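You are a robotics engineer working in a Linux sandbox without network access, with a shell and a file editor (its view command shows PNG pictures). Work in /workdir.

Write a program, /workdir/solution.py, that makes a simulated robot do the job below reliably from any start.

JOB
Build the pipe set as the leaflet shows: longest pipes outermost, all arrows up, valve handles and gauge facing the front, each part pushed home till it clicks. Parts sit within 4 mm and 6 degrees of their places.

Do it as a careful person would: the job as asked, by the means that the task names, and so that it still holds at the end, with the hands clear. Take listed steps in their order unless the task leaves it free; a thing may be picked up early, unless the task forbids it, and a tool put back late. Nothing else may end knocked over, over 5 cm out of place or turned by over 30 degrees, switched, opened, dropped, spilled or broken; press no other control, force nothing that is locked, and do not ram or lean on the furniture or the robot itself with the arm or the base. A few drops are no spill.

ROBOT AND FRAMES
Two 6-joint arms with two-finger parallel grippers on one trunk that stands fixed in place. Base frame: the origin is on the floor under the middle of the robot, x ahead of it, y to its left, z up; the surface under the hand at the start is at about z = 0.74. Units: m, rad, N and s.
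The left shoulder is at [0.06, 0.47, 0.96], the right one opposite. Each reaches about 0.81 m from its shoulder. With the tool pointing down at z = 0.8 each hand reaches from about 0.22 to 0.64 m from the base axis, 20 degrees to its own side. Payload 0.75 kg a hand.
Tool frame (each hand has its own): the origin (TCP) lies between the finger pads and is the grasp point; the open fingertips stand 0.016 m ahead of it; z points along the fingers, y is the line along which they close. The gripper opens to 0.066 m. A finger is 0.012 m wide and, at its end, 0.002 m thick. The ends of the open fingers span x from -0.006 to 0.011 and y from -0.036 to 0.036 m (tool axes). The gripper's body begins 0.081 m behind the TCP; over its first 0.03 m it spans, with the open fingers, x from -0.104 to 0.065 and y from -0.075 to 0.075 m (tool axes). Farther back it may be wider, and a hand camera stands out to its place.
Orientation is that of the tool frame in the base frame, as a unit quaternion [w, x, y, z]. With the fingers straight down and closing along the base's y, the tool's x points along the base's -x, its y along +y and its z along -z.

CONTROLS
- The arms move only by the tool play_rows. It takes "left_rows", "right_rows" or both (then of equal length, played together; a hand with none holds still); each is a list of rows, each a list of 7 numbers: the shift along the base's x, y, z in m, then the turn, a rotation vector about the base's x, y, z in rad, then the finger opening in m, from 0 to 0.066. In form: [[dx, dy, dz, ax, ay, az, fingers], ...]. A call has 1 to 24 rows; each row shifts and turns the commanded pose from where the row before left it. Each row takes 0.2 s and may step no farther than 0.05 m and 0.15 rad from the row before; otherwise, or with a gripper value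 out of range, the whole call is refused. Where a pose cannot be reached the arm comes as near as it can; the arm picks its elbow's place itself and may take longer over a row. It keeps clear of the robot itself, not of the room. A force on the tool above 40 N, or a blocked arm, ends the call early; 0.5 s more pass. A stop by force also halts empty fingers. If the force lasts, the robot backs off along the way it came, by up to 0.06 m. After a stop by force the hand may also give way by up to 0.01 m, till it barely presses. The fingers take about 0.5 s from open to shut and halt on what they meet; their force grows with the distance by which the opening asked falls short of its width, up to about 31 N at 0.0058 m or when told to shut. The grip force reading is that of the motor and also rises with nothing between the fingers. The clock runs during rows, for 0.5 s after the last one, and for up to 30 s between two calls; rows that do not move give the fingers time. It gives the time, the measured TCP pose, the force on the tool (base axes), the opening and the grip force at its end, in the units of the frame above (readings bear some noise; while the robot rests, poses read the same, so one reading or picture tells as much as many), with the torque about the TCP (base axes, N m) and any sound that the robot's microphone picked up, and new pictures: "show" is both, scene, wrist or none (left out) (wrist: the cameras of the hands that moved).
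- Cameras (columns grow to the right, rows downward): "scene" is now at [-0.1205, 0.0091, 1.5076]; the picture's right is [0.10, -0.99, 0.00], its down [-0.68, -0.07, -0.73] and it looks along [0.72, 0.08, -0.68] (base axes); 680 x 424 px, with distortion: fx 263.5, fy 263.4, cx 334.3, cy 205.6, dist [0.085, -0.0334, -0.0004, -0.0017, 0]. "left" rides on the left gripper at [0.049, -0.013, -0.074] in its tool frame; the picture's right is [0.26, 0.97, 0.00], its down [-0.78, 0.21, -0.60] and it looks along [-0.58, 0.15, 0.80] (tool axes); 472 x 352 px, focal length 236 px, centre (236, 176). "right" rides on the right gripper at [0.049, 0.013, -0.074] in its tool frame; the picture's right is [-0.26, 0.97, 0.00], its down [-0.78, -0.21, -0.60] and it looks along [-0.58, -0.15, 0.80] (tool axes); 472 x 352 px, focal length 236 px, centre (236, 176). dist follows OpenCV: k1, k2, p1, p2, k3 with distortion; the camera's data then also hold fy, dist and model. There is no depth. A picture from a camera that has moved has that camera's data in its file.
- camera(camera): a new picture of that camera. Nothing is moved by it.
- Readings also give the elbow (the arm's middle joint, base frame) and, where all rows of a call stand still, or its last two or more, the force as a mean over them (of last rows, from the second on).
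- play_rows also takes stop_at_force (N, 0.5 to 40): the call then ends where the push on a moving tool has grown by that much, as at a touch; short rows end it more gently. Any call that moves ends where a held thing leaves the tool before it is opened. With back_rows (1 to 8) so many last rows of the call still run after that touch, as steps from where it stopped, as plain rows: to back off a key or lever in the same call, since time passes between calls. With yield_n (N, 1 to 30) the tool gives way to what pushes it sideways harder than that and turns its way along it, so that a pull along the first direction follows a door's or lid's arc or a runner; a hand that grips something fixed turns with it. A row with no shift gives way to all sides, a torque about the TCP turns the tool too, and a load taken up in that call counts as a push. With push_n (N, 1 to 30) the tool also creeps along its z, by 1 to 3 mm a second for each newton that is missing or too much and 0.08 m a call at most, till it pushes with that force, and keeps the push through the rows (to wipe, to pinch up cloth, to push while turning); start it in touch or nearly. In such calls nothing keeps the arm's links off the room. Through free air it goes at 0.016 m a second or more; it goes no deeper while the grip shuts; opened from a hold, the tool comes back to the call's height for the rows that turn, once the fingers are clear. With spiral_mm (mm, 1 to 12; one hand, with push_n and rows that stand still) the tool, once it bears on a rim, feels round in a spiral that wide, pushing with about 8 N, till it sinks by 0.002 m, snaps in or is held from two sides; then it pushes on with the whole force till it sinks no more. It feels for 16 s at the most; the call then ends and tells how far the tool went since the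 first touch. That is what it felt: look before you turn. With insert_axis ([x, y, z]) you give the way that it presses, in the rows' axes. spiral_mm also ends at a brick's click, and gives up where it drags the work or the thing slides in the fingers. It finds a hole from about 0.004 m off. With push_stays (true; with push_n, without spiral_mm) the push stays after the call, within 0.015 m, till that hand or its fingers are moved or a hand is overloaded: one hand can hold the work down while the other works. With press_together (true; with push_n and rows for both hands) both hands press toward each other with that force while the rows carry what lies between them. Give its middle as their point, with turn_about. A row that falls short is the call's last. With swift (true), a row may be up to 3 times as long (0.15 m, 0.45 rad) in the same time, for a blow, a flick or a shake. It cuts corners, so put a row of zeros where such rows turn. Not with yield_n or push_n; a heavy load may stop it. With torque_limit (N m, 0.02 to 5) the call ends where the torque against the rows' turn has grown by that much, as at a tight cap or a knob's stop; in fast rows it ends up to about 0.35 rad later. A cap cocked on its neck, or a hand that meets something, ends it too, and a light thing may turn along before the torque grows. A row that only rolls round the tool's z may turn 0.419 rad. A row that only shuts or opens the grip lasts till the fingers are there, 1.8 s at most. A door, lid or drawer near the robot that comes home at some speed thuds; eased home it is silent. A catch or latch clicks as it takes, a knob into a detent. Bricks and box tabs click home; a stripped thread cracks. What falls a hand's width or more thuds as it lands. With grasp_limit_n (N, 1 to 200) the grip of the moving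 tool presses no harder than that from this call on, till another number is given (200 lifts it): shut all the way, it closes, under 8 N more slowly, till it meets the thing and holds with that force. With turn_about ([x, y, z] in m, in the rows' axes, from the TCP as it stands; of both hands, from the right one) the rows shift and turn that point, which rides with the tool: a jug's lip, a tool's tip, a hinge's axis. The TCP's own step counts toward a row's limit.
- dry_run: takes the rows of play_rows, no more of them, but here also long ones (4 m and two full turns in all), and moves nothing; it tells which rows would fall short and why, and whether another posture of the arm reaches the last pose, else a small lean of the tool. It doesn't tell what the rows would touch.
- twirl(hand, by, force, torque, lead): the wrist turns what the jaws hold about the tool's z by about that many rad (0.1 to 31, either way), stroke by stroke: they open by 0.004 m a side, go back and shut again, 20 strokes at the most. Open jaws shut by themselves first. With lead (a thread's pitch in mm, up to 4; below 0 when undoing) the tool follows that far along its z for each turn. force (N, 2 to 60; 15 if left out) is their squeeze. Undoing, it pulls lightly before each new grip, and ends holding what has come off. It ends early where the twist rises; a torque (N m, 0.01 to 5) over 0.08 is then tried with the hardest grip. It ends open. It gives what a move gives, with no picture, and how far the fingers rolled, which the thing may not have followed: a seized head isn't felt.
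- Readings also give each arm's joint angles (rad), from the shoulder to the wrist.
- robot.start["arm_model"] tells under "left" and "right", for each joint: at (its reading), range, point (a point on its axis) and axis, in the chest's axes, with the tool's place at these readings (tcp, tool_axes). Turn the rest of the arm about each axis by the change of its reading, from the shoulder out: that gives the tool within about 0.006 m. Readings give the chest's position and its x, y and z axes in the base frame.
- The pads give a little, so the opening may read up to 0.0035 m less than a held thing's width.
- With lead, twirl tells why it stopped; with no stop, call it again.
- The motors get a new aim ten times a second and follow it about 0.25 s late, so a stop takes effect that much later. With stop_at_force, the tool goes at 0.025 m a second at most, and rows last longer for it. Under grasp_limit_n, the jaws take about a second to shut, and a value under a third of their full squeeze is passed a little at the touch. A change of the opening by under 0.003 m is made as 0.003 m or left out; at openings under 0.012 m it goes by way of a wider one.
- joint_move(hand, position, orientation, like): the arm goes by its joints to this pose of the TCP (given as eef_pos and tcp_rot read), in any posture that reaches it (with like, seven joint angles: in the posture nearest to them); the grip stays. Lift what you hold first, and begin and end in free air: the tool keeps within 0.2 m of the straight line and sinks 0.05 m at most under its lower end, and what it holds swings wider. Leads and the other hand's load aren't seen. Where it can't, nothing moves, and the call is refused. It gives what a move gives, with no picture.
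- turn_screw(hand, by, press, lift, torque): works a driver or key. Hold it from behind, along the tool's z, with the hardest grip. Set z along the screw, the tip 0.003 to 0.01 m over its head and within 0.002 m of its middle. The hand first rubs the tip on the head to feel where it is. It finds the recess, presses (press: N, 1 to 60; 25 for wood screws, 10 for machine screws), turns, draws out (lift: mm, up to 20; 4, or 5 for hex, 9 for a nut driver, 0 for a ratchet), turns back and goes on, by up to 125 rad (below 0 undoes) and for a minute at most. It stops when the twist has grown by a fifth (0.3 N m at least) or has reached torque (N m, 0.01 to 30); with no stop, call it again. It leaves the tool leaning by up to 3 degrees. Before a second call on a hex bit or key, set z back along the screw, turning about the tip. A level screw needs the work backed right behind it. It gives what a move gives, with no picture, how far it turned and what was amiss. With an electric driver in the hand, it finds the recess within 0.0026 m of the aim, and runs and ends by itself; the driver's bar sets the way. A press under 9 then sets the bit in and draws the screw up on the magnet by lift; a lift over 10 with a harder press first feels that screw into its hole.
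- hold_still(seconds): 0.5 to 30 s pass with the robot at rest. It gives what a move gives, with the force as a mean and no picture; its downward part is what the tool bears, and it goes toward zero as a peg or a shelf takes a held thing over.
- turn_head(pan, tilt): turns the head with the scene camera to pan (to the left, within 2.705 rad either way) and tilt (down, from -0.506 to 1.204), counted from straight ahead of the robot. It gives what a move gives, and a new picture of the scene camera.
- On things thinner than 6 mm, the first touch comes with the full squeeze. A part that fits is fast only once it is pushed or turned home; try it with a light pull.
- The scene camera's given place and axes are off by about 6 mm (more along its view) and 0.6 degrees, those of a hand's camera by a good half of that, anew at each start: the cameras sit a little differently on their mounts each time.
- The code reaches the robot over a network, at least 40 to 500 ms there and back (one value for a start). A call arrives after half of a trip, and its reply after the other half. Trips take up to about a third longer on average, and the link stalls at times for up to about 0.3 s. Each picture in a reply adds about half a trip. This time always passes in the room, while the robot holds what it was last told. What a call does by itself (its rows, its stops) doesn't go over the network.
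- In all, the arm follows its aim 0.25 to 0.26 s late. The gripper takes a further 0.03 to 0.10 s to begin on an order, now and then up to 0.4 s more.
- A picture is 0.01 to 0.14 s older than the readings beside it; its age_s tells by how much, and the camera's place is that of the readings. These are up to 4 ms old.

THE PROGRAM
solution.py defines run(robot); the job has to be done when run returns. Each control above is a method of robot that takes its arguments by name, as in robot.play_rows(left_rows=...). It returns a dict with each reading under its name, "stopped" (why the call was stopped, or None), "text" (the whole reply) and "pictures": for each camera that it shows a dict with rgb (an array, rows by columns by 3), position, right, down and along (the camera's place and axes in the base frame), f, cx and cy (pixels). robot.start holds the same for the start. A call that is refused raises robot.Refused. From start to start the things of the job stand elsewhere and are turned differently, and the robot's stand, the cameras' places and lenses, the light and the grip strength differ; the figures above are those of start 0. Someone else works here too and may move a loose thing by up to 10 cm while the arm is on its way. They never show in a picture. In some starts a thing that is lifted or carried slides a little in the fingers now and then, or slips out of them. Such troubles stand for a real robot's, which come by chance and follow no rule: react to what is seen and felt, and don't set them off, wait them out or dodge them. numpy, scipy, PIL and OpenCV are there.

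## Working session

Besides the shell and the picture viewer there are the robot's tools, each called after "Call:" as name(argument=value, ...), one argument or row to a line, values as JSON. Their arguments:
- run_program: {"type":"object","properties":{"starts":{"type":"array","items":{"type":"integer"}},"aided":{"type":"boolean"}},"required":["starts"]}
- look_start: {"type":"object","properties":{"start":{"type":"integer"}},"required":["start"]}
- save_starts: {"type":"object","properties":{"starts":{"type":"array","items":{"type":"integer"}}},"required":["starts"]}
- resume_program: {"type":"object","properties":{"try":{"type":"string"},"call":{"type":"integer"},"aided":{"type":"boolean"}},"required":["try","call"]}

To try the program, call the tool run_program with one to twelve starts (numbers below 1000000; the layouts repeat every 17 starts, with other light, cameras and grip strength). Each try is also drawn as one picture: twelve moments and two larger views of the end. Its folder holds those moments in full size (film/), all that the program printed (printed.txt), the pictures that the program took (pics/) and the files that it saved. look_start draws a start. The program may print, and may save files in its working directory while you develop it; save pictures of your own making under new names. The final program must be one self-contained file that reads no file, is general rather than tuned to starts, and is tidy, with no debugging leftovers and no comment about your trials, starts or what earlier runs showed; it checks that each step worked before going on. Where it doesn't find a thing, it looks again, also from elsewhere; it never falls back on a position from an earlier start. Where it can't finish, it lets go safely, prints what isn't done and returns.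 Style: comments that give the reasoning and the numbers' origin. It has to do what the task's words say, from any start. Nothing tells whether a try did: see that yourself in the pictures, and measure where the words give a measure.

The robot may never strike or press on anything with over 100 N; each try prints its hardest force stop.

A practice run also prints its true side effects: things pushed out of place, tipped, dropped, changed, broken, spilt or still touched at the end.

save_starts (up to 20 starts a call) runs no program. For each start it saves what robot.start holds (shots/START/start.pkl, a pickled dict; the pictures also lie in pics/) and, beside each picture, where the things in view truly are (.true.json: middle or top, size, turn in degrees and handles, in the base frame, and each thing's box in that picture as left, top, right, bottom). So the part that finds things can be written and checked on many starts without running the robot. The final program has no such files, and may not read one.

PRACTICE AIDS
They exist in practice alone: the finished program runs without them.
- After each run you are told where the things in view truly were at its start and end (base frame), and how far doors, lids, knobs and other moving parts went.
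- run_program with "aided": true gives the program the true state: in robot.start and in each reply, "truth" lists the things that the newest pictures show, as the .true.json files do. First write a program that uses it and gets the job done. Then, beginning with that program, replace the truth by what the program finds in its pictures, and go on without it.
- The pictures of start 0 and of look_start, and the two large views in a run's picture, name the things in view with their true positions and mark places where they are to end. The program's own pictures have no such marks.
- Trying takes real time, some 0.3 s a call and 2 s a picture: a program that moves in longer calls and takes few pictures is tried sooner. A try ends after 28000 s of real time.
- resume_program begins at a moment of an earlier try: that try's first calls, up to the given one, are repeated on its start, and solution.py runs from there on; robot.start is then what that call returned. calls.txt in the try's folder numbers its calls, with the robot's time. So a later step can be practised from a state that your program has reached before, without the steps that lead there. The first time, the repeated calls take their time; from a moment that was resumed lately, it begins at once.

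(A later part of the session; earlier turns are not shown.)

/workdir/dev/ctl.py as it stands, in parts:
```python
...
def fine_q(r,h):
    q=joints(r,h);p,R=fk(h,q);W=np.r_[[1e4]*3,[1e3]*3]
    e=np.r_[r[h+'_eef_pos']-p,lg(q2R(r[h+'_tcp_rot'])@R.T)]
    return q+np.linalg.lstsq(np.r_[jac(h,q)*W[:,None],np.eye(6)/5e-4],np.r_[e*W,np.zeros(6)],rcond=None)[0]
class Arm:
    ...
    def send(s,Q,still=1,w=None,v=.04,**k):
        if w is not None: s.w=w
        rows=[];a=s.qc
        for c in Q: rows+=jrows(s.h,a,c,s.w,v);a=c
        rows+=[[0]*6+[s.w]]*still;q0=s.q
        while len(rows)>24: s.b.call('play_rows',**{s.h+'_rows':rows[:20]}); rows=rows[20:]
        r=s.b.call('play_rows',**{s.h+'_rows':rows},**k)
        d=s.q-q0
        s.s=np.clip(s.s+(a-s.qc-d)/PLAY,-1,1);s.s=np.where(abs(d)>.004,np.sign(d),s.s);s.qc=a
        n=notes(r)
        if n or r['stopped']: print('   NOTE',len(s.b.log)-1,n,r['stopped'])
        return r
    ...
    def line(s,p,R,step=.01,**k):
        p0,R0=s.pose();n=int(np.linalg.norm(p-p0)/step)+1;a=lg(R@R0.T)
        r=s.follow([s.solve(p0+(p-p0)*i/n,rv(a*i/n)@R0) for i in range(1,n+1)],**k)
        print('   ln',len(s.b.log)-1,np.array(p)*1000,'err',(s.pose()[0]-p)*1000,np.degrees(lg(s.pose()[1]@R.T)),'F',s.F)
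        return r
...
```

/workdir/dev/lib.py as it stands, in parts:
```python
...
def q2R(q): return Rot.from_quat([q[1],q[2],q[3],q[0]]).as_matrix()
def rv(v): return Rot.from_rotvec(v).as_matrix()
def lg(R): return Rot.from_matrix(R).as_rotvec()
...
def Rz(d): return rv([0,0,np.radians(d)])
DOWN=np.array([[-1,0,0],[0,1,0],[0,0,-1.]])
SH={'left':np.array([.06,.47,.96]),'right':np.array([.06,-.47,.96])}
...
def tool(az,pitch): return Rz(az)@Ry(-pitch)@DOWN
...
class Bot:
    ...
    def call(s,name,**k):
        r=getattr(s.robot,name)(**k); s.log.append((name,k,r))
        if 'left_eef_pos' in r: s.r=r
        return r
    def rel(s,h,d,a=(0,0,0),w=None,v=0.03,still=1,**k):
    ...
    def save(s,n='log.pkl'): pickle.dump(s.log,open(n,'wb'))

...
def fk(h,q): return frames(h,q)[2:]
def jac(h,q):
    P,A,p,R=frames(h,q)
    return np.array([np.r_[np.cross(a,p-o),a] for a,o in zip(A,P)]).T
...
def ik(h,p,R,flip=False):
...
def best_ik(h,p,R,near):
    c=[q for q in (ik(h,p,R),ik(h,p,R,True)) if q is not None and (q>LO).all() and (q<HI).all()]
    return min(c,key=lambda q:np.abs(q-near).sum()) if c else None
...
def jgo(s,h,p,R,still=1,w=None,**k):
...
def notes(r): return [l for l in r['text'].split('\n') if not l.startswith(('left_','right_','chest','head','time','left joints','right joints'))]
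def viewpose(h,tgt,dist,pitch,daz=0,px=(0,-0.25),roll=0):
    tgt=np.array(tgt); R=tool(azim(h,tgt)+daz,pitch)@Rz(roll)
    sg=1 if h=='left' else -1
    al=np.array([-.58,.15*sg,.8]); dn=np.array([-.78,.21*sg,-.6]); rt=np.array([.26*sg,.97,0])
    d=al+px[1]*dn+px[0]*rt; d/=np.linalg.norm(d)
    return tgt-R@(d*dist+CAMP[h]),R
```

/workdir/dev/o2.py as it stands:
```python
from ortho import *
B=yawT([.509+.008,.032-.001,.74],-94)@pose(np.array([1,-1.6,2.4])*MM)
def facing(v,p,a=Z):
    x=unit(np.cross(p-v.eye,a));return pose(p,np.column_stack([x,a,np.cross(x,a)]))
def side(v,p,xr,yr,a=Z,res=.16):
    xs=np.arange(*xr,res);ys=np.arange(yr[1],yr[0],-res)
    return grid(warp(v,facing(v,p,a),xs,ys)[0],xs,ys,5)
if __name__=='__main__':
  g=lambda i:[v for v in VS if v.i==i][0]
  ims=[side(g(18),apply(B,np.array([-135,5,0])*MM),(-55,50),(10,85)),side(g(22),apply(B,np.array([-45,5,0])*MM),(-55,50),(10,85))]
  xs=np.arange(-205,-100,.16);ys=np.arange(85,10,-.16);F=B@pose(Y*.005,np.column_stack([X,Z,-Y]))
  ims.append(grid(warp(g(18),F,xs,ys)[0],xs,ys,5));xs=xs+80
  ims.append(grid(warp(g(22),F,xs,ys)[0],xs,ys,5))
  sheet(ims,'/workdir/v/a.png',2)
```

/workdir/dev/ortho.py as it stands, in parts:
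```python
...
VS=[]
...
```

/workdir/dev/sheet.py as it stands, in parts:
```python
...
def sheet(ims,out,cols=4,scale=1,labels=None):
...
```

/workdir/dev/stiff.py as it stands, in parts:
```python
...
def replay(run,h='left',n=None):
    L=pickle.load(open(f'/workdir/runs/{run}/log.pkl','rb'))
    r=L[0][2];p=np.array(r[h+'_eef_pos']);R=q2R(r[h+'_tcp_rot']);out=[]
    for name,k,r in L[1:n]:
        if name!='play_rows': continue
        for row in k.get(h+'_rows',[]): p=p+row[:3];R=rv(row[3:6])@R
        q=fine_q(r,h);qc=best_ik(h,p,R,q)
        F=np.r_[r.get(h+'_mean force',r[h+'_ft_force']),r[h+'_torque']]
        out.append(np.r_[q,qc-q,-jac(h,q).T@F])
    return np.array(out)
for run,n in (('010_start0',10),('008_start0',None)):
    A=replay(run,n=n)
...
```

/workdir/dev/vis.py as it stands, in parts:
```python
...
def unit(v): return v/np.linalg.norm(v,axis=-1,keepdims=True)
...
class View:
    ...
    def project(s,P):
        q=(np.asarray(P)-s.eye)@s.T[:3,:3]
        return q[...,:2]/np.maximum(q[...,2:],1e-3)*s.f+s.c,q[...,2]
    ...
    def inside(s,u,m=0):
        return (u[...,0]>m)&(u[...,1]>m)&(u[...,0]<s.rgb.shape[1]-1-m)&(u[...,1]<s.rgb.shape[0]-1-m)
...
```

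```bash
cd /workdir/dev; cat > st2.py <<'E'
from ctl import *
from scipy.optimize import least_squares
np.set_printoptions(precision=2,suppress=True,linewidth=200)
def replay(run,h='left',n=None,pr=True):
    L=pickle.load(open(f'/workdir/runs/{run}/log.pkl','rb'))
    r=L[0][2];p=np.array(r[h+'_eef_pos']);R=q2R(r[h+'_tcp_rot']);D=[];R0=R
    for i,(name,k,r) in enumerate(L[1:n]):
        if name!='play_rows' or h+'_rows' not in k: continue
        if notes(r): print('note',i,notes(r));break
        for row in k.get(h+'_rows',[]): p=p+row[:3];R=rv(row[3:6])@R
        q=fine_q(r,h);D.append((p,R,q))
    def res(x): return np.array([best_ik(h,p+x[:3],R@rv(x[3:]),q)-q for p,R,q in D])
    x=least_squares(lambda x:res(x).ravel()/np.tile([6,12,12,6,6,8],len(D)),np.zeros(6)).x
    print(run,h,len(D),'init off',x*1000,'to DOWN',lg(R0.T@DOWN)*1000,'std',res(x).std(0)*1000)
    if pr:
      for (p,R,q),e in zip(D,res(x)): print(q,np.round(e*1000))
replay('008_start0',n=14);print()
for s in (0,7,8):
  for h in SH: replay(f'006_start{s}',h,pr=s==0 and h=='left')
E
python3 st2.py
```

```text
008_start0 left 13 init off [ 0.22  0.36  6.27 19.56 -5.2  -6.13] to DOWN [ 18. -12.  -4.] std [4.4  9.77 8.34 4.78 3.06 5.58]
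[-0.12  0.16  2.08  0.73  0.74 -1.54] [ -3. -19.  -4.  -1.  -2.   2.]
[-0.11  0.15  2.09  0.74  0.71 -1.54] [  7. -21.  -3.  -7.  -9.   8.]
[-0.16  0.23  2.18  0.88  0.62 -1.78] [-7. -2.  2.  2. -5. -3.]
[-0.17  0.23  2.19  0.91  0.63 -1.81] [ -8. -22.   1.   0.  -5.   2.]
[-0.11  0.35  2.15  1.02  0.54 -1.89] [  2.   1. -13.   9.  -3.  -8.]
[-0.11  0.35  2.15  1.04  0.56 -1.91] [-10.  -1.   1.   7.   2.  -8.]
[-0.12  0.35  2.15  1.05  0.56 -1.92] [-5. -2.  1. -2. -3.  4.]
[-0.12  0.12  2.05  0.7   0.75 -1.49] [ -1. -20. -13.   0.  -1.   7.]
[ 0.79  0.57  1.35 -0.24  0.64  0.28] [ -2.  -9. -17.   0.  -1.   5.]
[ 0.77  0.6   1.37 -0.31  0.62  0.35] [-6. -6. -4.  6. -2.  3.]
[ 0.78  0.6   1.37 -0.3   0.62  0.34] [ -1.  -6. -22.  11.   2.  -9.]
[ 0.77  0.6   1.36 -0.31  0.61  0.35] [ -3.  -6. -20.   5.   1.   1.]
[ 0.78  0.6   1.36 -0.3   0.63  0.34] [  0. -31.  -3.   3.  -5.  -3.]

006_start0 left 31 init off [ 0.12 -0.91  5.13 15.1  -3.78 -0.03] to DOWN [ 18. -12.  -4.] std [ 3.44 11.21  8.97  4.39  4.95  5.89]
[ 0.29 -0.11  1.91  0.01  1.29 -0.09] [ -2. -17.   3.  -2.  -4.  -3.]
[ 0.3  -0.24  2.29 -0.03  0.78 -0.14] [ 10. -10.  -1. -13.  -3.   7.]
[ 0.28  0.14  1.83 -0.    1.22 -0.23] [ -0.   2. -16.  -5.   4.   3.]
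[ 0.89 -0.3   2.46 -0.59  0.78  1.5 ] [ 4. -5.  1. -0. -5.  7.]
[ 0.2   0.17  1.6  -0.    1.46 -0.55] [  1.  -3. -10.  -4.  -5.   1.]
[0.28 0.58 1.19 0.07 1.61 0.16] [  3.  -2. -18.   2.   6.   3.]
[0.29 0.52 1.16 0.09 1.7  0.02] [ -4. -27. -17.   3.   9.  -8.]
[ 0.43  0.29  1.63 -0.07  1.16  0.88] [  3. -23.   1.  -1.  -4.   9.]
[0.39 0.38 1.43 0.07 1.46 0.54] [ -7.   1. -17.   5.   5.  -8.]
[ 0.97 -0.14  2.23 -0.46  0.95  1.56] [ 2. -9.  0. -1. -6.  9.]
[ 0.99  0.07  2.02 -0.4   0.71  1.26] [  5.   0. -16.   8.  -3. -12.]
[ 0.74  0.66  1.03 -0.03  1.41  1.05] [ -3.  -4. -16.   8.   3.  -7.]
[ 0.62  0.43  1.37 -0.    1.23  0.18] [  0. -30.   5.  -5.  -3.   0.]
[ 0.77  0.43  1.14 -0.03  1.58  0.65] [  1. -27.  -7.  -0.  -4.   5.]
[0.7  0.72 0.65 0.07 1.97 0.39] [ -5.  -8.  -6.   1.   1. -10.]
[ 0.9   0.16  1.8  -0.11  1.08  0.66] [  3. -15.  -1.  -4.  -8.   6.]
[0.81 0.76 0.54 0.03 1.92 0.71] [-3. -8. -1.  4. -3.  0.]
[ 1.07  0.07  2.07 -0.49  0.81  0.88] [  2. -15.   1.  -5.  -9.   3.]
[ 0.59  0.14  1.95  0.19  0.71 -0.35] [  0.  -0. -11.  -2.  -8.  -2.]
[ 0.68  0.59  1.   -0.02  1.68 -0.1 ] [  4.  -3. -14.   0.   3.   9.]
[ 0.76  0.61  1.    0.01  1.53 -0.26] [ 5. -8. -4. -3. -3. -4.]
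[0.96 0.76 0.77 0.   1.66 0.81] [ 2. -8. -7.  5. -5.  4.]
[ 0.81  0.4   1.4  -0.01  1.13  0.3 ] [ -0. -28.   1.  -1.  -3.  -4.]
[ 0.91  0.61  1.1  -0.14  1.3   0.5 ] [ -0.   2. -25.   3.   8.  -1.]
[ 0.95  0.39  1.35 -0.03  1.25  0.59] [ -0. -29.   2.   3.  -3.   4.]
[ 0.86  0.39  1.35 -0.02  1.32  0.24] [ -0.  -5. -10.  -1.  -2.  -4.]
[ 0.74  0.39  1.34 -0.03  1.29 -0.1 ] [  0. -14.  -6.  -3.  -8.  -4.]
[ 0.81  0.79  0.76 -0.09  1.49  0.32] [  2.  -0. -25.   0.   9.   6.]
[ 0.94  0.63  0.94 -0.07  1.51  0.87] [ -0. -37.   9.   7.  -6.   3.]
[ 0.84  0.51  1.21 -0.01  1.32 -0.01] [ -3. -28.  -1.  -1.   1.  -4.]
[ 0.29 -0.36  2.09  0.    1.39 -0.06] [-7. -9.  6. -3. -5. -9.]
006_start0 right 32 init off [  0.31   0.4    5.13 -12.01  -9.73   0.03] to DOWN [-12. -16.   8.] std [ 3.65 12.    9.75  4.51  5.6   7.36]
006_start7 left 31 init off [ 0.67 -1.1   4.19 11.68 -5.    2.9 ] to DOWN [ 14. -16.  -4.] std [ 2.8  12.21 11.98  4.31  6.83  6.07]
006_start7 right 32 init off [ -1.39   0.34   5.16 -15.59  -6.85  -0.93] to DOWN [-16. -14.   4.] std [ 3.95 10.33 11.93  4.33  6.92  5.78]
006_start8 left 31 init off [ 0.36 -1.22  6.93 17.18 -7.72 -2.51] to DOWN [ 20. -16.  -6.] std [ 5.71 10.43 10.71  4.98  5.7   8.63]
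006_start8 right 32 init off [  0.01   0.67   5.31 -11.25  -9.13   1.71] to DOWN [-12. -14.   6.] std [4.06 9.58 9.55 4.31 5.13 6.03]
```

```bash
cd /workdir; cat > solution.py <<'E'
import sys; sys.path.insert(0,'/workdir/dev')
from ctl import *
def run(robot):
    b=Bot(robot);rng=np.random.default_rng(1);out=[]
    P={'left':[([.5,.12,.95],-20,50),([.45,.3,.92],-25,10)],'right':[([.5,-.1,.95],15,60),([.5,-.4,.93],0,15)]}
    band=np.array([6,12,9,4,4,7])*1e-3
    for k in range(2):
        q0={};qc={}
        for h in SH:
            p,az,pi=P[h][k];R=tool(az,pi);t=time.time()
            r=b.call('joint_move',hand=h,position=list(p),orientation=list(np.roll(Rot.from_matrix(R).as_quat(),1)),like=list(np.insert(ik(h,p,R),2,0)))
            q0[h]=qc[h]=ik(h,p,R);print(h,q0[h]*57.3,(q0[h]-fine_q(r,h))*1000,r['time_s'],notes(r))
        for i in range(70):
            n=[1,3,6][i%3] if i<36 else 4;kw={};old=dict(qc)
            for h in SH:
                if i<36: t=q0[h]+rng.uniform(-1,1,6)*(band+.006)
                else: t=qc[h]+(1 if (i-36)//11%2==0 else -1)*(band/3.5)
                Ps=[fk(h,qc[h]+(t-qc[h])*j/n) for j in range(n+1)]
                kw[h+'_rows']=[list(c[0]-a[0])+list(lg(c[1]@a[1].T))+[.066] for a,c in zip(Ps,Ps[1:])];qc[h]=t
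            r=b.call('play_rows',**kw)
            out.append((k,i,n,{h:(qc[h],fine_q(r,h),np.r_[r[h+'_ft_force'],r[h+'_torque']]) for h in SH},r['time_s']))
    pickle.dump(out,open('out.pkl','wb'))
E
```

```text
(no output)
```

Call:
run_program(
  starts=[0,5],
  aided=true,
)

```text
start 0: the program ran to its end; ended at 252 s after 144 calls; force stops 0; side effects: none; picture: runs/011_start0/film.png
truly, at the start (base frame, m): riser board middle [0.509, 0.032, 0.777], turned -94.0 degrees; red taped copper pipe middle [0.473, 0.438, 0.792], turned -109.0 degrees; blue taped copper pipe middle [0.441, 0.343, 0.786], turned -109.0 degrees; long copper pipe middle [0.55, 0.465, 0.804], turned -109.0 degrees; long plastic pipe middle [0.534, 0.417, 0.804], turned -109.0 degrees; red collet cover middle [0.368, 0.263, 0.747], turned 143.0 degrees; red collet cover middle [0.368, -0.039, 0.747], turned -54.0 degrees; blue collet cover middle [0.348, 0.456, 0.747], turned 124.0 degrees; blue collet cover middle [0.316, -0.276, 0.747], turned 38.0 degrees; red service valve middle [0.51, -0.298, 0.79], turned -82.0 degrees; blue service valve middle [0.53, -0.432, 0.79], turned -82.0 degrees; check valve middle [0.523, -0.385, 0.767], turned 76.0 degrees; push-on gauge middle [0.619, -0.429, 0.803], turned -82.0 degrees; red taped plastic pipe middle [0.518, 0.37, 0.786], turned -109.0 degrees; blue taped plastic pipe middle [0.489, 0.485, 0.792], turned -109.0 degrees; grey blanking plug middle [0.379, 0.029, 0.749], turned 173.0 degrees
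truly, at the end (base frame, m): riser board middle [0.509, 0.032, 0.777], turned -94.0 degrees; red taped copper pipe middle [0.473, 0.438, 0.792], turned -109.0 degrees; blue taped copper pipe middle [0.441, 0.343, 0.786], turned -109.0 degrees; long copper pipe middle [0.55, 0.465, 0.804], turned -109.0 degrees; red collet cover middle [0.368, 0.263, 0.747], turned 143.0 degrees; red collet cover middle [0.368, -0.039, 0.747], turned -54.0 degrees; blue collet cover middle [0.348, 0.456, 0.747], turned 124.0 degrees; blue collet cover middle [0.316, -0.276, 0.747], turned 38.0 degrees; red service valve middle [0.51, -0.298, 0.79], turned -82.0 degrees; blue service valve middle [0.53, -0.432, 0.79], turned -82.0 degrees; check valve middle [0.523, -0.385, 0.767], turned 76.0 degrees; push-on gauge middle [0.619, -0.429, 0.803], turned -82.0 degrees; red taped plastic pipe middle [0.518, 0.37, 0.786], turned -109.0 degrees; blue taped plastic pipe middle [0.489, 0.485, 0.792], turned -109.0 degrees; grey blanking plug middle [0.379, 0.029, 0.749], turned 173.0 degrees; test link middle [0.343, -0.154, 0.755], turned -32.0 degrees
left [ 45.1  19.6  99.2 -54.7  23.5  69.2] [ -4.2  -8.7   0.2 -16.   -4.2  13.2] 2.1 []
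right [ 50.   23.   99.8 -86.   29.9 104.6] [ 2.2 -7.  -2.1 -3.3 -4.4  2.2] 5.0 []
left [ 23.4  11.4 103.3   0.3  55.3  -1.7] [ -5.7 -27.6  -1.4   8.9   1.   -7.9] 128.7 []
right [ 10.2  11.6 101.7  -3.3  51.9  11.9] [ -5.5 -26.7  -2.2   6.    1.7  -9.6] 131.5 []

start 5: the program ran to its end; ended at 202 s after 144 calls; force stops 0; side effects: none; picture: runs/011_start5/film.png
truly, at the start (base frame, m): riser board middle [0.526, -0.019, 0.777], turned -83.0 degrees; red taped copper pipe middle [0.506, 0.389, 0.792], turned -112.0 degrees; blue taped copper pipe middle [0.469, 0.297, 0.786], turned -112.0 degrees; long copper pipe middle [0.584, 0.412, 0.804], turned -112.0 degrees; long plastic pipe middle [0.566, 0.365, 0.804], turned -112.0 degrees; red collet cover middle [0.396, -0.084, 0.747], turned 157.0 degrees; red collet cover middle [0.323, -0.263, 0.747], turned 65.0 degrees; blue collet cover middle [0.326, -0.106, 0.747], turned 7.0 degrees; blue collet cover middle [0.275, -0.065, 0.747], turned -136.0 degrees; red service valve middle [0.418, -0.286, 0.759], turned 163.0 degrees; blue service valve middle [0.417, -0.439, 0.79], turned -102.0 degrees; check valve middle [0.436, -0.374, 0.793], turned -102.0 degrees; push-on gauge middle [0.502, -0.468, 0.803], turned -102.0 degrees; red taped plastic pipe middle [0.547, 0.319, 0.786], turned -112.0 degrees; blue taped plastic pipe middle [0.525, 0.436, 0.792], turned -112.0 degrees; grey blanking plug middle [0.307, 0.05, 0.749], turned 3.0 degrees
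truly, at the end (base frame, m): riser board middle [0.526, -0.019, 0.777], turned -83.0 degrees; red taped copper pipe middle [0.506, 0.389, 0.792], turned -112.0 degrees; blue taped copper pipe middle [0.469, 0.297, 0.786], turned -112.0 degrees; long copper pipe middle [0.584, 0.412, 0.804], turned -112.0 degrees; red collet cover middle [0.396, -0.084, 0.747], turned 157.0 degrees; red collet cover middle [0.323, -0.263, 0.747], turned 65.0 degrees; blue collet cover middle [0.326, -0.106, 0.747], turned 7.0 degrees; blue collet cover middle [0.275, -0.065, 0.747], turned -136.0 degrees; red service valve middle [0.418, -0.286, 0.759], turned 163.0 degrees; blue service valve middle [0.417, -0.439, 0.79], turned -102.0 degrees; check valve middle [0.436, -0.374, 0.793], turned -102.0 degrees; push-on gauge middle [0.502, -0.468, 0.803], turned -102.0 degrees; blue taped plastic pipe middle [0.525, 0.436, 0.792], turned -112.0 degrees; grey blanking plug middle [0.307, 0.05, 0.749], turned 3.0 degrees; test link middle [0.335, -0.502, 0.755], turned 107.0 degrees; peg board middle [0.476, -0.386, 0.756], turned -102.0 degrees
left [ 45.1  19.6  99.2 -54.7  23.5  69.2] [ -5.2 -31.5   0.   -7.8  -8.6   7.5] 2.2 []
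right [ 50.   23.   99.8 -86.   29.9 104.6] [ 4.4 -9.3 -0.2 -1.1 -1.5 -9.6] 5.2 []
left [ 23.4  11.4 103.3   0.3  55.3  -1.7] [ -1.6 -28.7   1.4   0.6  -2.3   0.5] 103.5 []
right [ 10.2  11.6 101.7  -3.3  51.9  11.9] [ -5.4 -28.7 -11.3   5.9  -2.1  -8. ] 106.0 []
```

```bash
cd /workdir/dev; cat > st3.py <<'E'
from ctl import *
import cv2
np.set_printoptions(precision=1,suppress=True,linewidth=200)
W=np.full((4*190,6*250,3),255,np.uint8);row=0
for st in (0,5):
    O=pickle.load(open(f'/workdir/runs/011_start{st}/out.pkl','rb'))
    for k,h in ((0,'left'),(1,'right')):
        A=[o for o in O if o[0]==k];qc=np.array([o[3][h][0] for o in A])*1e3;q=np.array([o[3][h][1] for o in A])*1e3;n=[o[2] for o in A]
        for j in range(6):
            x0,y0=j*250+125,row*190+95;e=qc[:,j]-q[:,j];d=np.r_[0,np.diff(q[:,j])];m=(e.max()+e.min())/2
            cv2.line(W,(x0-120,y0),(x0+120,y0),(200,200,200));cv2.line(W,(x0,y0-90),(x0,y0+90),(200,200,200))
            for t in(-10,-5,5,10): cv2.line(W,(x0-120,y0-t*5),(x0+120,y0-t*5),(235,235,235))
            cv2.putText(W,f'{st}{h[0]} j{j} {m:.0f}',(x0-120,y0-75),0,.4,(0,0,0))
            for i in range(1,len(A)): cv2.circle(W,(int(x0+d[i]*10),int(y0-(e[i]-m)*5)),2,{1:(0,0,255),3:(0,160,0),6:(255,0,0),4:(0,0,0)}[n[i]],-1)
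        row+=1
cv2.imwrite('/workdir/v/a.png',W)
E
python3 st3.py
```

```text
(no output)
```

View /workdir/v/a.png

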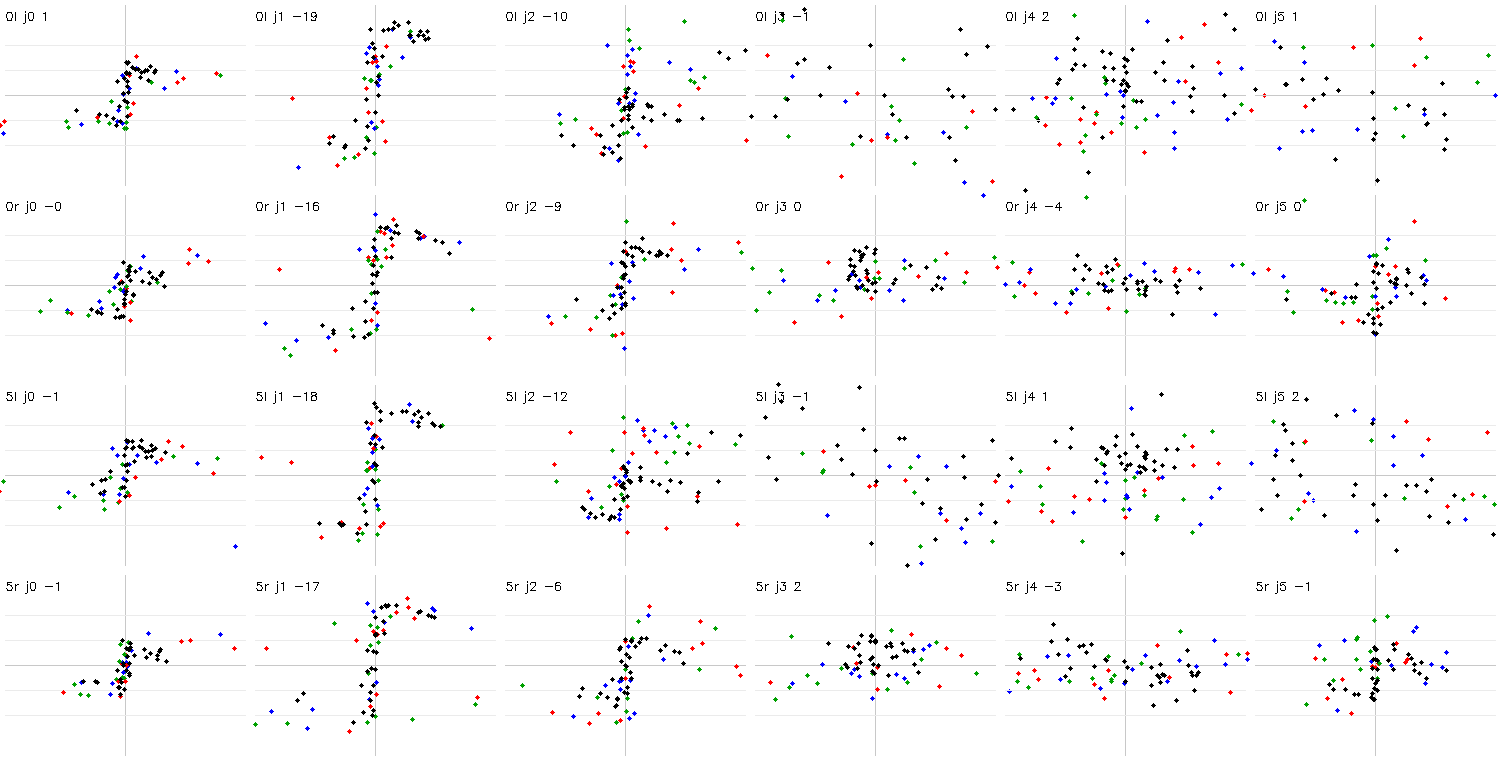

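```bash
cd /workdir/dev; cat > st3.py <<'E'
from ctl import *
np.set_printoptions(precision=1,suppress=True,linewidth=220)
O=pickle.load(open(f'/workdir/runs/011_start0/out.pkl','rb'))
for k,h in ((0,'left'),(1,'right')):
    A=[o for o in O if o[0]==k];q0=A[35][3][h][1]
    for o in A[35:58]:
        qc,q,F=o[3][h];J=jac(h,q)
        print(''.join('%6.1f'%v for v in (q-q0)*1e3),'|',''.join('%6.1f'%v for v in (qc-q)*1e3),'|',''.join('%6.2f'%v for v in -J.T@F),'|',''.join('%6.1f'%v for v in J@(qc-q)*1e3))
    print()
E
python3 st3.py
```

```text
   0.0   0.0   0.0   0.0   0.0   0.0 |    0.9 -12.8 -22.9   6.6   0.8  -6.0 |   0.47 -0.81 -1.62 -0.12 -0.70  0.04 |    4.1  -5.1  15.7 -24.6 -22.5  -0.9
   0.2  -0.0  -2.4   8.9   1.7  -5.1 |    2.4  -9.4 -17.9  -1.1   0.2   1.2 |   0.79  0.53 -0.79 -0.03 -0.59  0.01 |    3.0  -4.7  12.3 -19.4 -19.5  -2.0
   0.2  -0.5  -1.6   9.8  -3.5  -0.2 |    4.1  -5.5 -16.1  -0.9   6.6  -1.8 |  -0.21  0.40  0.13 -0.04 -0.05 -0.04 |    2.1  -3.8   9.1  -8.9 -15.4  -1.1
   1.8   1.5  -1.3   5.2   3.0   5.0 |    4.2  -4.1 -13.9   4.8   1.2  -5.0 |   0.50  1.65  1.32  0.25  0.06  0.03 |    1.1  -4.5   7.4 -11.3 -10.7  -4.2
   4.1   4.9  -0.6  -4.1   3.0  12.0 |    3.6  -4.0 -12.0  15.3   2.4 -10.0 |   0.52  1.84  1.55  0.27  0.02  0.02 |    0.4  -3.8   6.0 -12.0  -4.2  -0.8
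   4.2  10.2   1.7   5.0   3.3  11.9 |    5.3  -5.9 -11.7   7.3   3.2  -7.9 |   0.59  1.80  1.36  0.23 -0.04 -0.00 |    0.3  -4.3   7.2  -9.2  -9.5  -4.5
   5.3  12.5   1.8  17.1   3.2   2.9 |    5.9  -4.7  -9.2  -3.6   4.5   3.1 |   0.72  2.75  1.99  0.28  0.01 -0.05 |    0.2  -3.7   6.2  -6.8 -10.7  -2.6
   7.3  17.0   9.5  -5.2  -1.9  26.0 |    5.5  -5.9 -14.4  19.8  10.7 -17.9 |   0.04  2.60  1.96  0.32  0.17  0.05 |    0.3  -3.6   7.2  -6.2  -5.6   0.2
   8.7  22.1  10.0   3.4   1.9  26.2 |    5.9  -7.5 -12.3  12.4   8.0 -16.2 |  -0.11  1.49  0.88  0.11  0.02 -0.02 |    0.1  -3.9   7.8  -4.6  -9.5  -4.9
   9.0  23.5  13.9  26.1   5.0   1.9 |    7.3  -5.4 -13.7  -9.2   6.1  10.1 |   0.26  1.36  0.35  0.04 -0.14 -0.03 |    1.1  -5.0   8.4 -10.7 -15.8  -1.2
  11.6  28.9  13.4  11.5   5.0  15.5 |    6.5  -7.4 -10.6   6.6   7.3  -1.5 |   0.43  1.71  0.98  0.24 -0.16  0.06 |   -0.0  -3.9   7.4 -10.5  -8.2   1.0
  14.5  32.7  13.7  18.8   8.9  20.7 |    5.3  -7.9  -8.3   0.4   4.5  -4.7 |   0.10  1.61  0.89  0.10  0.06 -0.03 |    0.2  -3.5   7.2  -5.4 -11.7  -5.3
  14.7  32.5  14.4  11.8   4.8  20.8 |    3.3 -11.1 -11.6   6.3   7.4  -6.8 |   0.14  1.65  1.43  0.20  0.12 -0.01 |    1.4  -3.0   9.8 -10.0 -12.9   0.4
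  15.0  32.9  14.8  33.1   5.0   0.1 |    1.3 -14.9 -14.5 -16.2   6.1  11.9 |   0.30 -0.10 -1.27 -0.19 -0.50 -0.05 |    4.2  -3.0  14.2 -15.3 -26.7   2.3
  15.0  33.3  13.5  20.8  11.7   6.8 |   -0.4 -18.7 -15.8  -5.0  -1.8   3.2 |   0.19 -0.57 -1.18 -0.18 -0.33 -0.03 |    4.4  -4.3  16.5 -25.5 -26.3  -1.3
  14.4  33.3  12.9  15.4   4.9   6.5 |   -1.6 -22.1 -17.8  -0.8   3.9   1.5 |  -0.37 -0.71 -0.13 -0.08  0.10 -0.02 |    5.1  -3.3  18.7 -26.6 -27.4   4.8
  14.7  32.6  12.3  22.8   3.1   1.7 |   -3.5 -24.9 -19.7  -9.3   4.5   4.3 |  -0.35 -2.56 -2.77 -0.45 -0.46 -0.05 |    6.8  -2.7  21.4 -26.4 -35.0   4.5
  12.9  32.0  10.2  14.1   2.0   5.1 |   -3.4 -27.7 -20.3  -1.7   4.5  -1.0 |  -0.58 -2.72 -0.74 -0.16  0.33 -0.00 |    6.5  -3.0  22.8 -29.5 -34.1   4.8
  11.8  27.8   9.8  15.8   1.7  -2.2 |   -4.0 -26.9 -22.4  -4.6   3.7   4.2 |  -0.48 -3.27 -1.83 -0.28  0.04  0.02 |    7.2  -3.2  23.4 -32.9 -35.7   6.9
   9.2  26.8   4.6  23.9   1.7 -17.1 |   -3.2 -29.3 -19.8 -13.8   2.5  17.2 |  -0.14 -2.47 -0.89 -0.16  0.12 -0.02 |    6.9  -3.2  24.3 -37.0 -38.1   9.3
   8.8  22.3   3.3  13.9   2.9   1.8 |   -4.5 -28.2 -21.1  -5.0   0.2  -3.8 |  -0.74 -2.87 -1.64 -0.37  0.16 -0.08 |    6.9  -3.2  23.9 -29.7 -38.3  -0.6
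   8.0  19.3   1.2  17.0   2.7  -7.1 |   -5.4 -28.7 -21.5  -9.3  -0.8   3.1 |  -0.40 -2.57 -1.40 -0.41  0.09 -0.17 |    7.5  -3.0  24.7 -33.2 -40.0   2.1
   3.2  16.3  -5.2  15.6  -3.8 -16.5 |   -2.3 -29.1 -17.7  -9.0   4.6  10.6 |  -0.39 -2.08 -0.46 -0.06  0.22  0.05 |    5.6  -2.4  23.3 -32.0 -35.1   7.9

   0.0   0.0   0.0   0.0   0.0   0.0 |   -5.2 -23.7 -15.8  -1.1  -1.1  -2.3 |  -0.05 -1.21  0.72 -0.21  0.82 -0.15 |    6.3  -1.3  15.6   5.9 -40.1  -2.4
  -0.1  -1.0   0.0  -1.9  -1.0   0.2 |   -3.4 -19.3 -13.2   2.0   1.0  -0.5 |   0.23 -0.60  0.65  0.00  0.56 -0.05 |    4.8  -0.3  12.8   7.4 -30.7  -3.8
   0.0  -1.3  -0.7   0.1   4.5   5.2 |   -1.8 -15.6  -9.9   1.1  -3.3  -3.5 |  -0.42 -0.73 -0.61 -0.18 -0.04 -0.06 |    4.3   0.2  10.2   5.4 -28.1   1.3
  -0.2  -1.4  -0.7   2.0   5.7   3.3 |    0.2 -12.0  -7.4   0.4  -3.4   0.4 |  -0.26  0.31 -0.03 -0.17 -0.04 -0.06 |    3.3   0.8   7.9   4.7 -22.4  -0.2
   0.1  -1.5   0.2  -0.4   3.9   4.8 |    1.6  -8.5  -5.6   4.0  -0.5   0.9 |  -0.02  1.15  1.63  0.10  0.67  0.11 |    1.9   1.7   5.5   6.4 -13.7  -0.9
   1.1   0.1   0.4  -2.0   9.1   5.2 |    2.3  -6.7  -3.3   6.7  -4.5   2.5 |   0.07  1.27  0.24  0.06 -0.35  0.10 |    1.7   2.4   4.1   9.3 -13.1  -2.7
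   1.0   2.5   1.8   4.3   7.3   5.3 |    4.1  -5.7  -2.1   1.5  -1.6   4.4 |   0.50  1.59  1.51  0.24  0.30  0.08 |    0.8   2.2   3.2   4.1  -8.9  -0.7
   4.7   6.9   5.4   1.8  12.6   9.9 |    2.1  -6.6  -3.2   5.1  -5.7   1.7 |   0.53  0.73 -0.16  0.23 -0.32  0.09 |    2.0   2.2   4.1   8.0 -14.4  -1.4
   7.5   8.1   7.8   1.8   9.1  12.1 |    1.0  -4.4  -3.0   6.3  -1.1   1.6 |   0.23  1.62  2.09  0.16  0.66  0.06 |    1.1   1.7   2.9   7.6  -7.3  -3.1
   8.0  14.2  11.0   5.3  12.6  14.3 |    2.2  -7.0  -3.6   3.9  -3.5   1.4 |   0.33  0.71 -0.12  0.11 -0.33  0.03 |    1.8   2.0   4.3   6.5 -13.1  -0.6
  11.2  15.2  11.0   4.2  11.4  17.5 |    0.8  -4.6  -1.0   6.1  -1.0   0.2 |   0.57  0.88  0.74  0.25  0.21  0.07 |    0.5   1.4   2.3   6.8  -5.5  -2.0
  13.7  19.3  12.8   4.3  14.4  21.2 |   -0.0  -5.4  -0.2   7.2  -3.0  -1.5 |   0.25  1.32  1.20  0.21  0.33  0.12 |    0.6   1.3   2.5   7.8  -7.1  -1.6
  14.5  21.0  12.6  10.5  16.4  21.9 |   -2.6 -10.5  -2.7  -0.1  -6.1  -4.2 |   0.19  0.64  0.41  0.02 -0.04 -0.09 |    2.7  -0.6   5.6   3.0 -18.8   1.9
  14.5  21.2  12.5   9.2  12.2  21.3 |   -4.2 -14.1  -5.1  -0.0  -3.0  -5.6 |   0.11 -0.06  0.19 -0.03  0.24 -0.03 |    3.2  -1.2   7.8   3.3 -21.8   1.4
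  13.7  21.1  12.4   9.2  14.2  21.1 |   -5.2 -17.4  -7.6  -1.2  -6.2  -7.4 |   0.21 -0.85 -1.29 -0.07 -0.43 -0.10 |    4.9  -1.5  10.2   3.7 -30.8   2.8
  13.6  21.0  12.1   7.5  12.2  21.2 |   -6.8 -20.7  -9.9  -0.6  -5.3  -9.6 |  -0.58 -1.29 -1.36 -0.34 -0.33 -0.09 |    5.7  -1.9  12.3   4.6 -35.2   3.1
  10.9  20.0  11.7   6.8   9.6  12.4 |   -5.8 -23.2 -12.0  -1.0  -3.8  -2.7 |  -0.45 -1.02  0.42 -0.32  0.57 -0.13 |    6.2  -1.5  14.0   6.1 -38.5  -2.5
  10.3  19.4  11.3   5.0   9.7  10.0 |   -6.9 -26.0 -14.2  -0.3  -5.1  -2.3 |  -0.20 -1.81 -0.48 -0.22  0.34 -0.12 |    7.3  -1.7  16.0   8.0 -44.5  -4.2
   7.0  14.2   9.1   2.4   7.6   8.0 |   -5.3 -24.2 -14.6   1.1  -4.1  -2.3 |   0.03 -1.44 -0.16 -0.09  0.36 -0.07 |    6.8  -0.8  15.3   8.7 -41.9  -3.3
   6.6  13.1   4.2   2.1  12.3   8.3 |   -6.6 -26.5 -12.3   0.2 -10.0  -4.6 |  -0.14 -2.26 -2.25 -0.24 -0.58 -0.12 |    7.4  -1.4  15.9   8.6 -47.8  -1.7
   4.3   8.9   3.0  -0.5   7.1   8.1 |   -6.0 -25.8 -13.6   1.7  -5.9  -6.4 |  -0.27 -1.85 -1.02 -0.30  0.08 -0.16 |    6.8  -1.1  15.9   8.6 -44.1  -0.2
   3.4   4.8   1.9  -2.6   5.4   7.0 |   -6.8 -25.0 -15.1   2.7  -5.4  -7.3 |  -0.43 -2.03 -1.00 -0.33 -0.01 -0.12 |    7.1  -1.3  16.1   9.2 -44.2  -0.5
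   0.6   2.6   0.4  -3.4   4.0   6.9 |   -5.8 -26.3 -16.1   2.3  -5.2  -9.2 |  -0.14 -1.47 -0.31 -0.25  0.23 -0.17 |    7.3  -0.8  17.0   8.7 -46.3   2.5
```

```bash
cd /workdir/dev; cat > o3.py <<'E'
from o2 import *
import json,sys
OFF=np.array([.0065,-.0019,.0024])
def best(p,n=2,a=Z,maxel=50,minsep=25,dmax=.3):
    c=[]
    for v in VS:
        d=p-v.eye;r=np.linalg.norm(d);u,z=v.project(p+np.outer([-.02,0,.02],a))
        if (z>.02).all() and v.inside(u,10).all() and all(v.mask[int(y),int(x)] for x,y in u) and abs(d@a)/r<np.sin(np.radians(maxel)) and r<dmax: c.append((r,v))
    out=[]
    for r,v in sorted(c,key=lambda t:t[0]):
        if all(unit(p-v.eye)@unit(p-w.eye)<np.cos(np.radians(minsep)) for w in out): out.append(v)
    print([(v.n,v.i,round(np.linalg.norm(p-v.eye),3),np.round(np.degrees([np.arctan2(*(p-v.eye)[1::-1]),np.arcsin(unit(p-v.eye)[2])]))) for v in out[:n]])
    return out[:n]
if __name__=='__main__':
    ims=[]
    for p,n in (([.51,-.298,.79],3),([.53,-.432,.79],2),([.619,-.429,.803],2)):
        p=np.array(p)+OFF
        for v in best(p,n): ims.append(side(v,p,(-28,28),(-52,55),res=.2))
    sheet(ims,'/workdir/v/a.png',7)
E
python3 o3.py
```

```text
[(9, 26, np.float64(0.175), array([ 16., -40.]))]
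[(40, 32, np.float64(0.235), array([-36., -49.]))]
[(0, 30, np.float64(0.197), array([ -2., -42.])), (0, 27, np.float64(0.275), array([-9., -9.]))]
```

View /workdir/v/a.png

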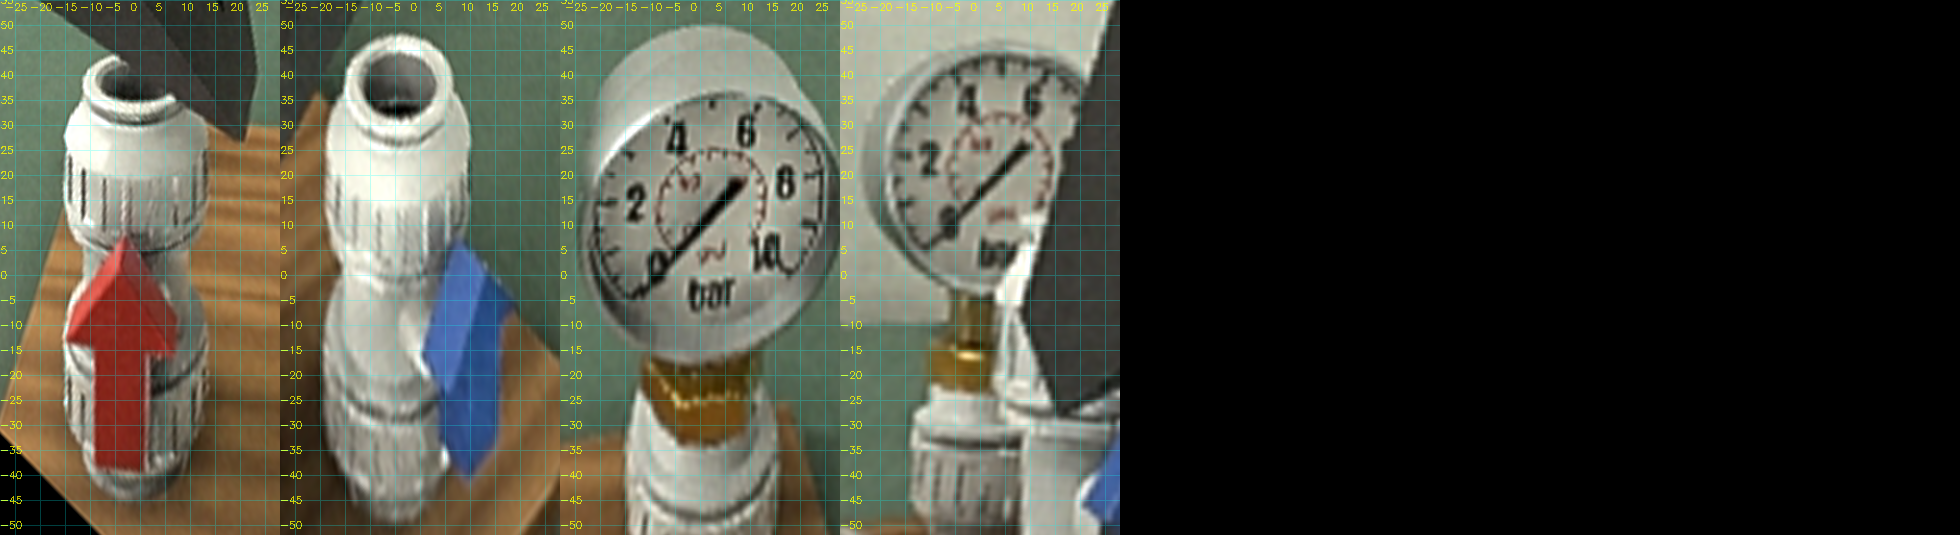

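```bash
cd /workdir; cat > solution.py <<'E'
import sys; sys.path.insert(0,'/workdir/dev')
from ctl import *
def run(robot):
    b=Bot(robot)
    try:
        p=np.array([.42,.10,.95]);R=tool(-20,75)
        b.jgo('left',p,R,w=.04)
        tgt=p-R[:,2]*.07
        for dist,pitch,daz,rolls in ((.22,20,0,(0,45,90,135,180,-45,-90,-135)),(.22,70,25,(0,45,90,180,-90))):
            pr,Rr=viewpose('right',tgt,dist,pitch,daz,px=(0,.15));print(pr,ik('right',pr,Rr))
            b.jgo('right',pr,Rr)
            for roll in rolls:
                b.jgo('left',p,R@Rz(roll),still=2);b.call('camera',camera='right');b.log[-1][2].update({k:v for k,v in b.r.items() if k not in b.log[-1][2]})
        for w in (.066,.05,.03,.015,0):
            b.rel('left',[0,0,0],w=w,still=3,show='wrist');b.rel('right',[0,0,0],w=w,still=3,show='wrist')
    finally: b.save()
E
cd dev; python3 -c "
from ctl import *
p=np.array([.42,.10,.95]);R=tool(-20,75);tgt=p-R[:,2]*.07;print(np.degrees(ik('left',p,R)))
for dist,pitch,daz in ((.22,20,0),(.22,70,25),(.22,45,0),(.22,90,0),(.22,100,10)):
    pr,Rr=viewpose('right',tgt,dist,pitch,daz,px=(0,.15));q=ik('right',pr,Rr);print(pr*1000,None if q is None else np.degrees(q))
"
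```

```text
[  59.5   18.6  119.6 -121.9   46.4  144.1]
[ 277.4   24.1 1008.6] [66.7 22.9 70.3 -1.2 66.8  3.5]
[327.   13.2 899.2] [  48.5   28.9  110.   117.7   43.  -141.7]
[274.9  19.2 952.4] [ 67.3  13.8 104.8  -9.5  16.7  11.9]
[296.8  63.  865.5] [  67.4   43.9  109.9 -175.6   63.8  178.1]
[313.6  71.8 853.1] [  60.8   53.6  101.2  167.1   75.4 -174.5]
```

```bash
cd /workdir; sed -i 's/p=np.array(\[.42,.10,.95\]);R=tool(-20,75)/p=np.array([.52,.10,.93]);R=tool(-55,75)/; s/((.22,20,0,(0,45,90,135,180,-45,-90,-135)),(.22,70,25,(0,45,90,180,-90)))/((.22,30,0,(0,45,90,135,180,-45,-90,-135)),(.17,10,-25,(0,90,180,-90)))/' solution.py; cd dev; python3 -c "
from ctl import *
p=np.array([.52,.10,.93]);R=tool(-55,75);tgt=p-R[:,2]*.07;print(np.degrees(ik('left',p,R)))
for dist,pitch,daz in ((.22,30,0),(.17,10,-25)):
    pr,Rr=viewpose('right',tgt,dist,pitch,daz,px=(0,.15));q=ik('right',pr,Rr);print(pr*1000,None if q is None else np.degrees(q))
"
```

```text
[  31.2   28.7  106.4  138.7   36.2 -151.2]
[387.1  63.1 966.5] [58.9 36.5 58.4 -1.8 55.1  3.5]
[407.9 131.7 980.9] None
```

```bash
cd /workdir; sed -i 's/R=tool(-55,75)/R=tool(-39,30)/; s/(.17,10,-25,(0,90,180,-90))/(.20,50,0,(0,90,170,-90))/; s/(0,45,90,135,180,-45,-90,-135)/(-135,-90,-45,0,45,90,135,170)/' solution.py; cd dev; python3 -c "
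from ctl import *
p=np.array([.52,.10,.93]);R=tool(-39,30);tgt=p-R[:,2]*.07;print(np.degrees(ik('left',p,R)))
for dist,pitch,daz in ((.22,30,0),(.2,50,0)):
    pr,Rr=viewpose('right',tgt,dist,pitch,daz,px=(0,.15));q=ik('right',pr,Rr);print(pr*1000,None if q is None else np.degrees(q))
"
```

```text
[38.8 30.3 76.4  0.2 43.4 -0.3]
[ 395.2   33.4 1009. ] [56.8 30.8 60.2 -1.8 59.1  3.5]
[410.6  48.4 965.3] [56.6 27.5 82.9 -6.3 19.7  7.7]
```

Call:
run_program(
  starts=[0],
  aided=true,
)

```text
start 0: the program ran to its end; ended at 86 s after 39 calls; force stops 0; side effects: none; picture: runs/012_start0/film.png
truly, at the start (base frame, m): riser board middle [0.509, 0.032, 0.777], turned -94.0 degrees; red taped copper pipe middle [0.473, 0.438, 0.792], turned -109.0 degrees; blue taped copper pipe middle [0.441, 0.343, 0.786], turned -109.0 degrees; long copper pipe middle [0.55, 0.465, 0.804], turned -109.0 degrees; long plastic pipe middle [0.534, 0.417, 0.804], turned -109.0 degrees; red collet cover middle [0.368, 0.263, 0.747], turned 143.0 degrees; red collet cover middle [0.368, -0.039, 0.747], turned -54.0 degrees; blue collet cover middle [0.348, 0.456, 0.747], turned 124.0 degrees; blue collet cover middle [0.316, -0.276, 0.747], turned 38.0 degrees; red service valve middle [0.51, -0.298, 0.79], turned -82.0 degrees; blue service valve middle [0.53, -0.432, 0.79], turned -82.0 degrees; check valve middle [0.523, -0.385, 0.767], turned 76.0 degrees; push-on gauge middle [0.619, -0.429, 0.803], turned -82.0 degrees; red taped plastic pipe middle [0.518, 0.37, 0.786], turned -109.0 degrees; blue taped plastic pipe middle [0.489, 0.485, 0.792], turned -109.0 degrees; grey blanking plug middle [0.379, 0.029, 0.749], turned 173.0 degrees
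truly, at the end (base frame, m): riser board middle [0.509, 0.032, 0.777], turned -94.0 degrees; red taped copper pipe middle [0.473, 0.438, 0.792], turned -109.0 degrees; blue taped copper pipe middle [0.441, 0.343, 0.786], turned -109.0 degrees; long copper pipe middle [0.55, 0.465, 0.804], turned -109.0 degrees; long plastic pipe middle [0.534, 0.417, 0.804], turned -109.0 degrees; red collet cover middle [0.368, 0.263, 0.747], turned 143.0 degrees; red collet cover middle [0.368, -0.039, 0.747], turned -54.0 degrees; blue collet cover middle [0.348, 0.456, 0.747], turned 124.0 degrees; blue collet cover middle [0.316, -0.276, 0.747], turned 38.0 degrees; red service valve middle [0.51, -0.298, 0.79], turned -82.0 degrees; blue service valve middle [0.53, -0.432, 0.79], turned -82.0 degrees; check valve middle [0.523, -0.385, 0.767], turned 76.0 degrees; push-on gauge middle [0.619, -0.429, 0.803], turned -82.0 degrees; red taped plastic pipe middle [0.518, 0.37, 0.786], turned -109.0 degrees; blue taped plastic pipe middle [0.489, 0.485, 0.792], turned -109.0 degrees; grey blanking plug middle [0.379, 0.029, 0.749], turned 173.0 degrees
[0.4 0.  1. ] [ 1.   0.5  1.1 -0.   1.   0.1]
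[0.4 0.  1. ] [ 1.   0.5  1.4 -0.1  0.3  0.1]
OFF 21 [ 0.7  0.5  1.3  0.   0.8 -3. ] [ 0.7  0.5  1.3  0.   0.8 -0. ] [ 0.   0.  -0.1 -0.   0.1  0. ] []
```

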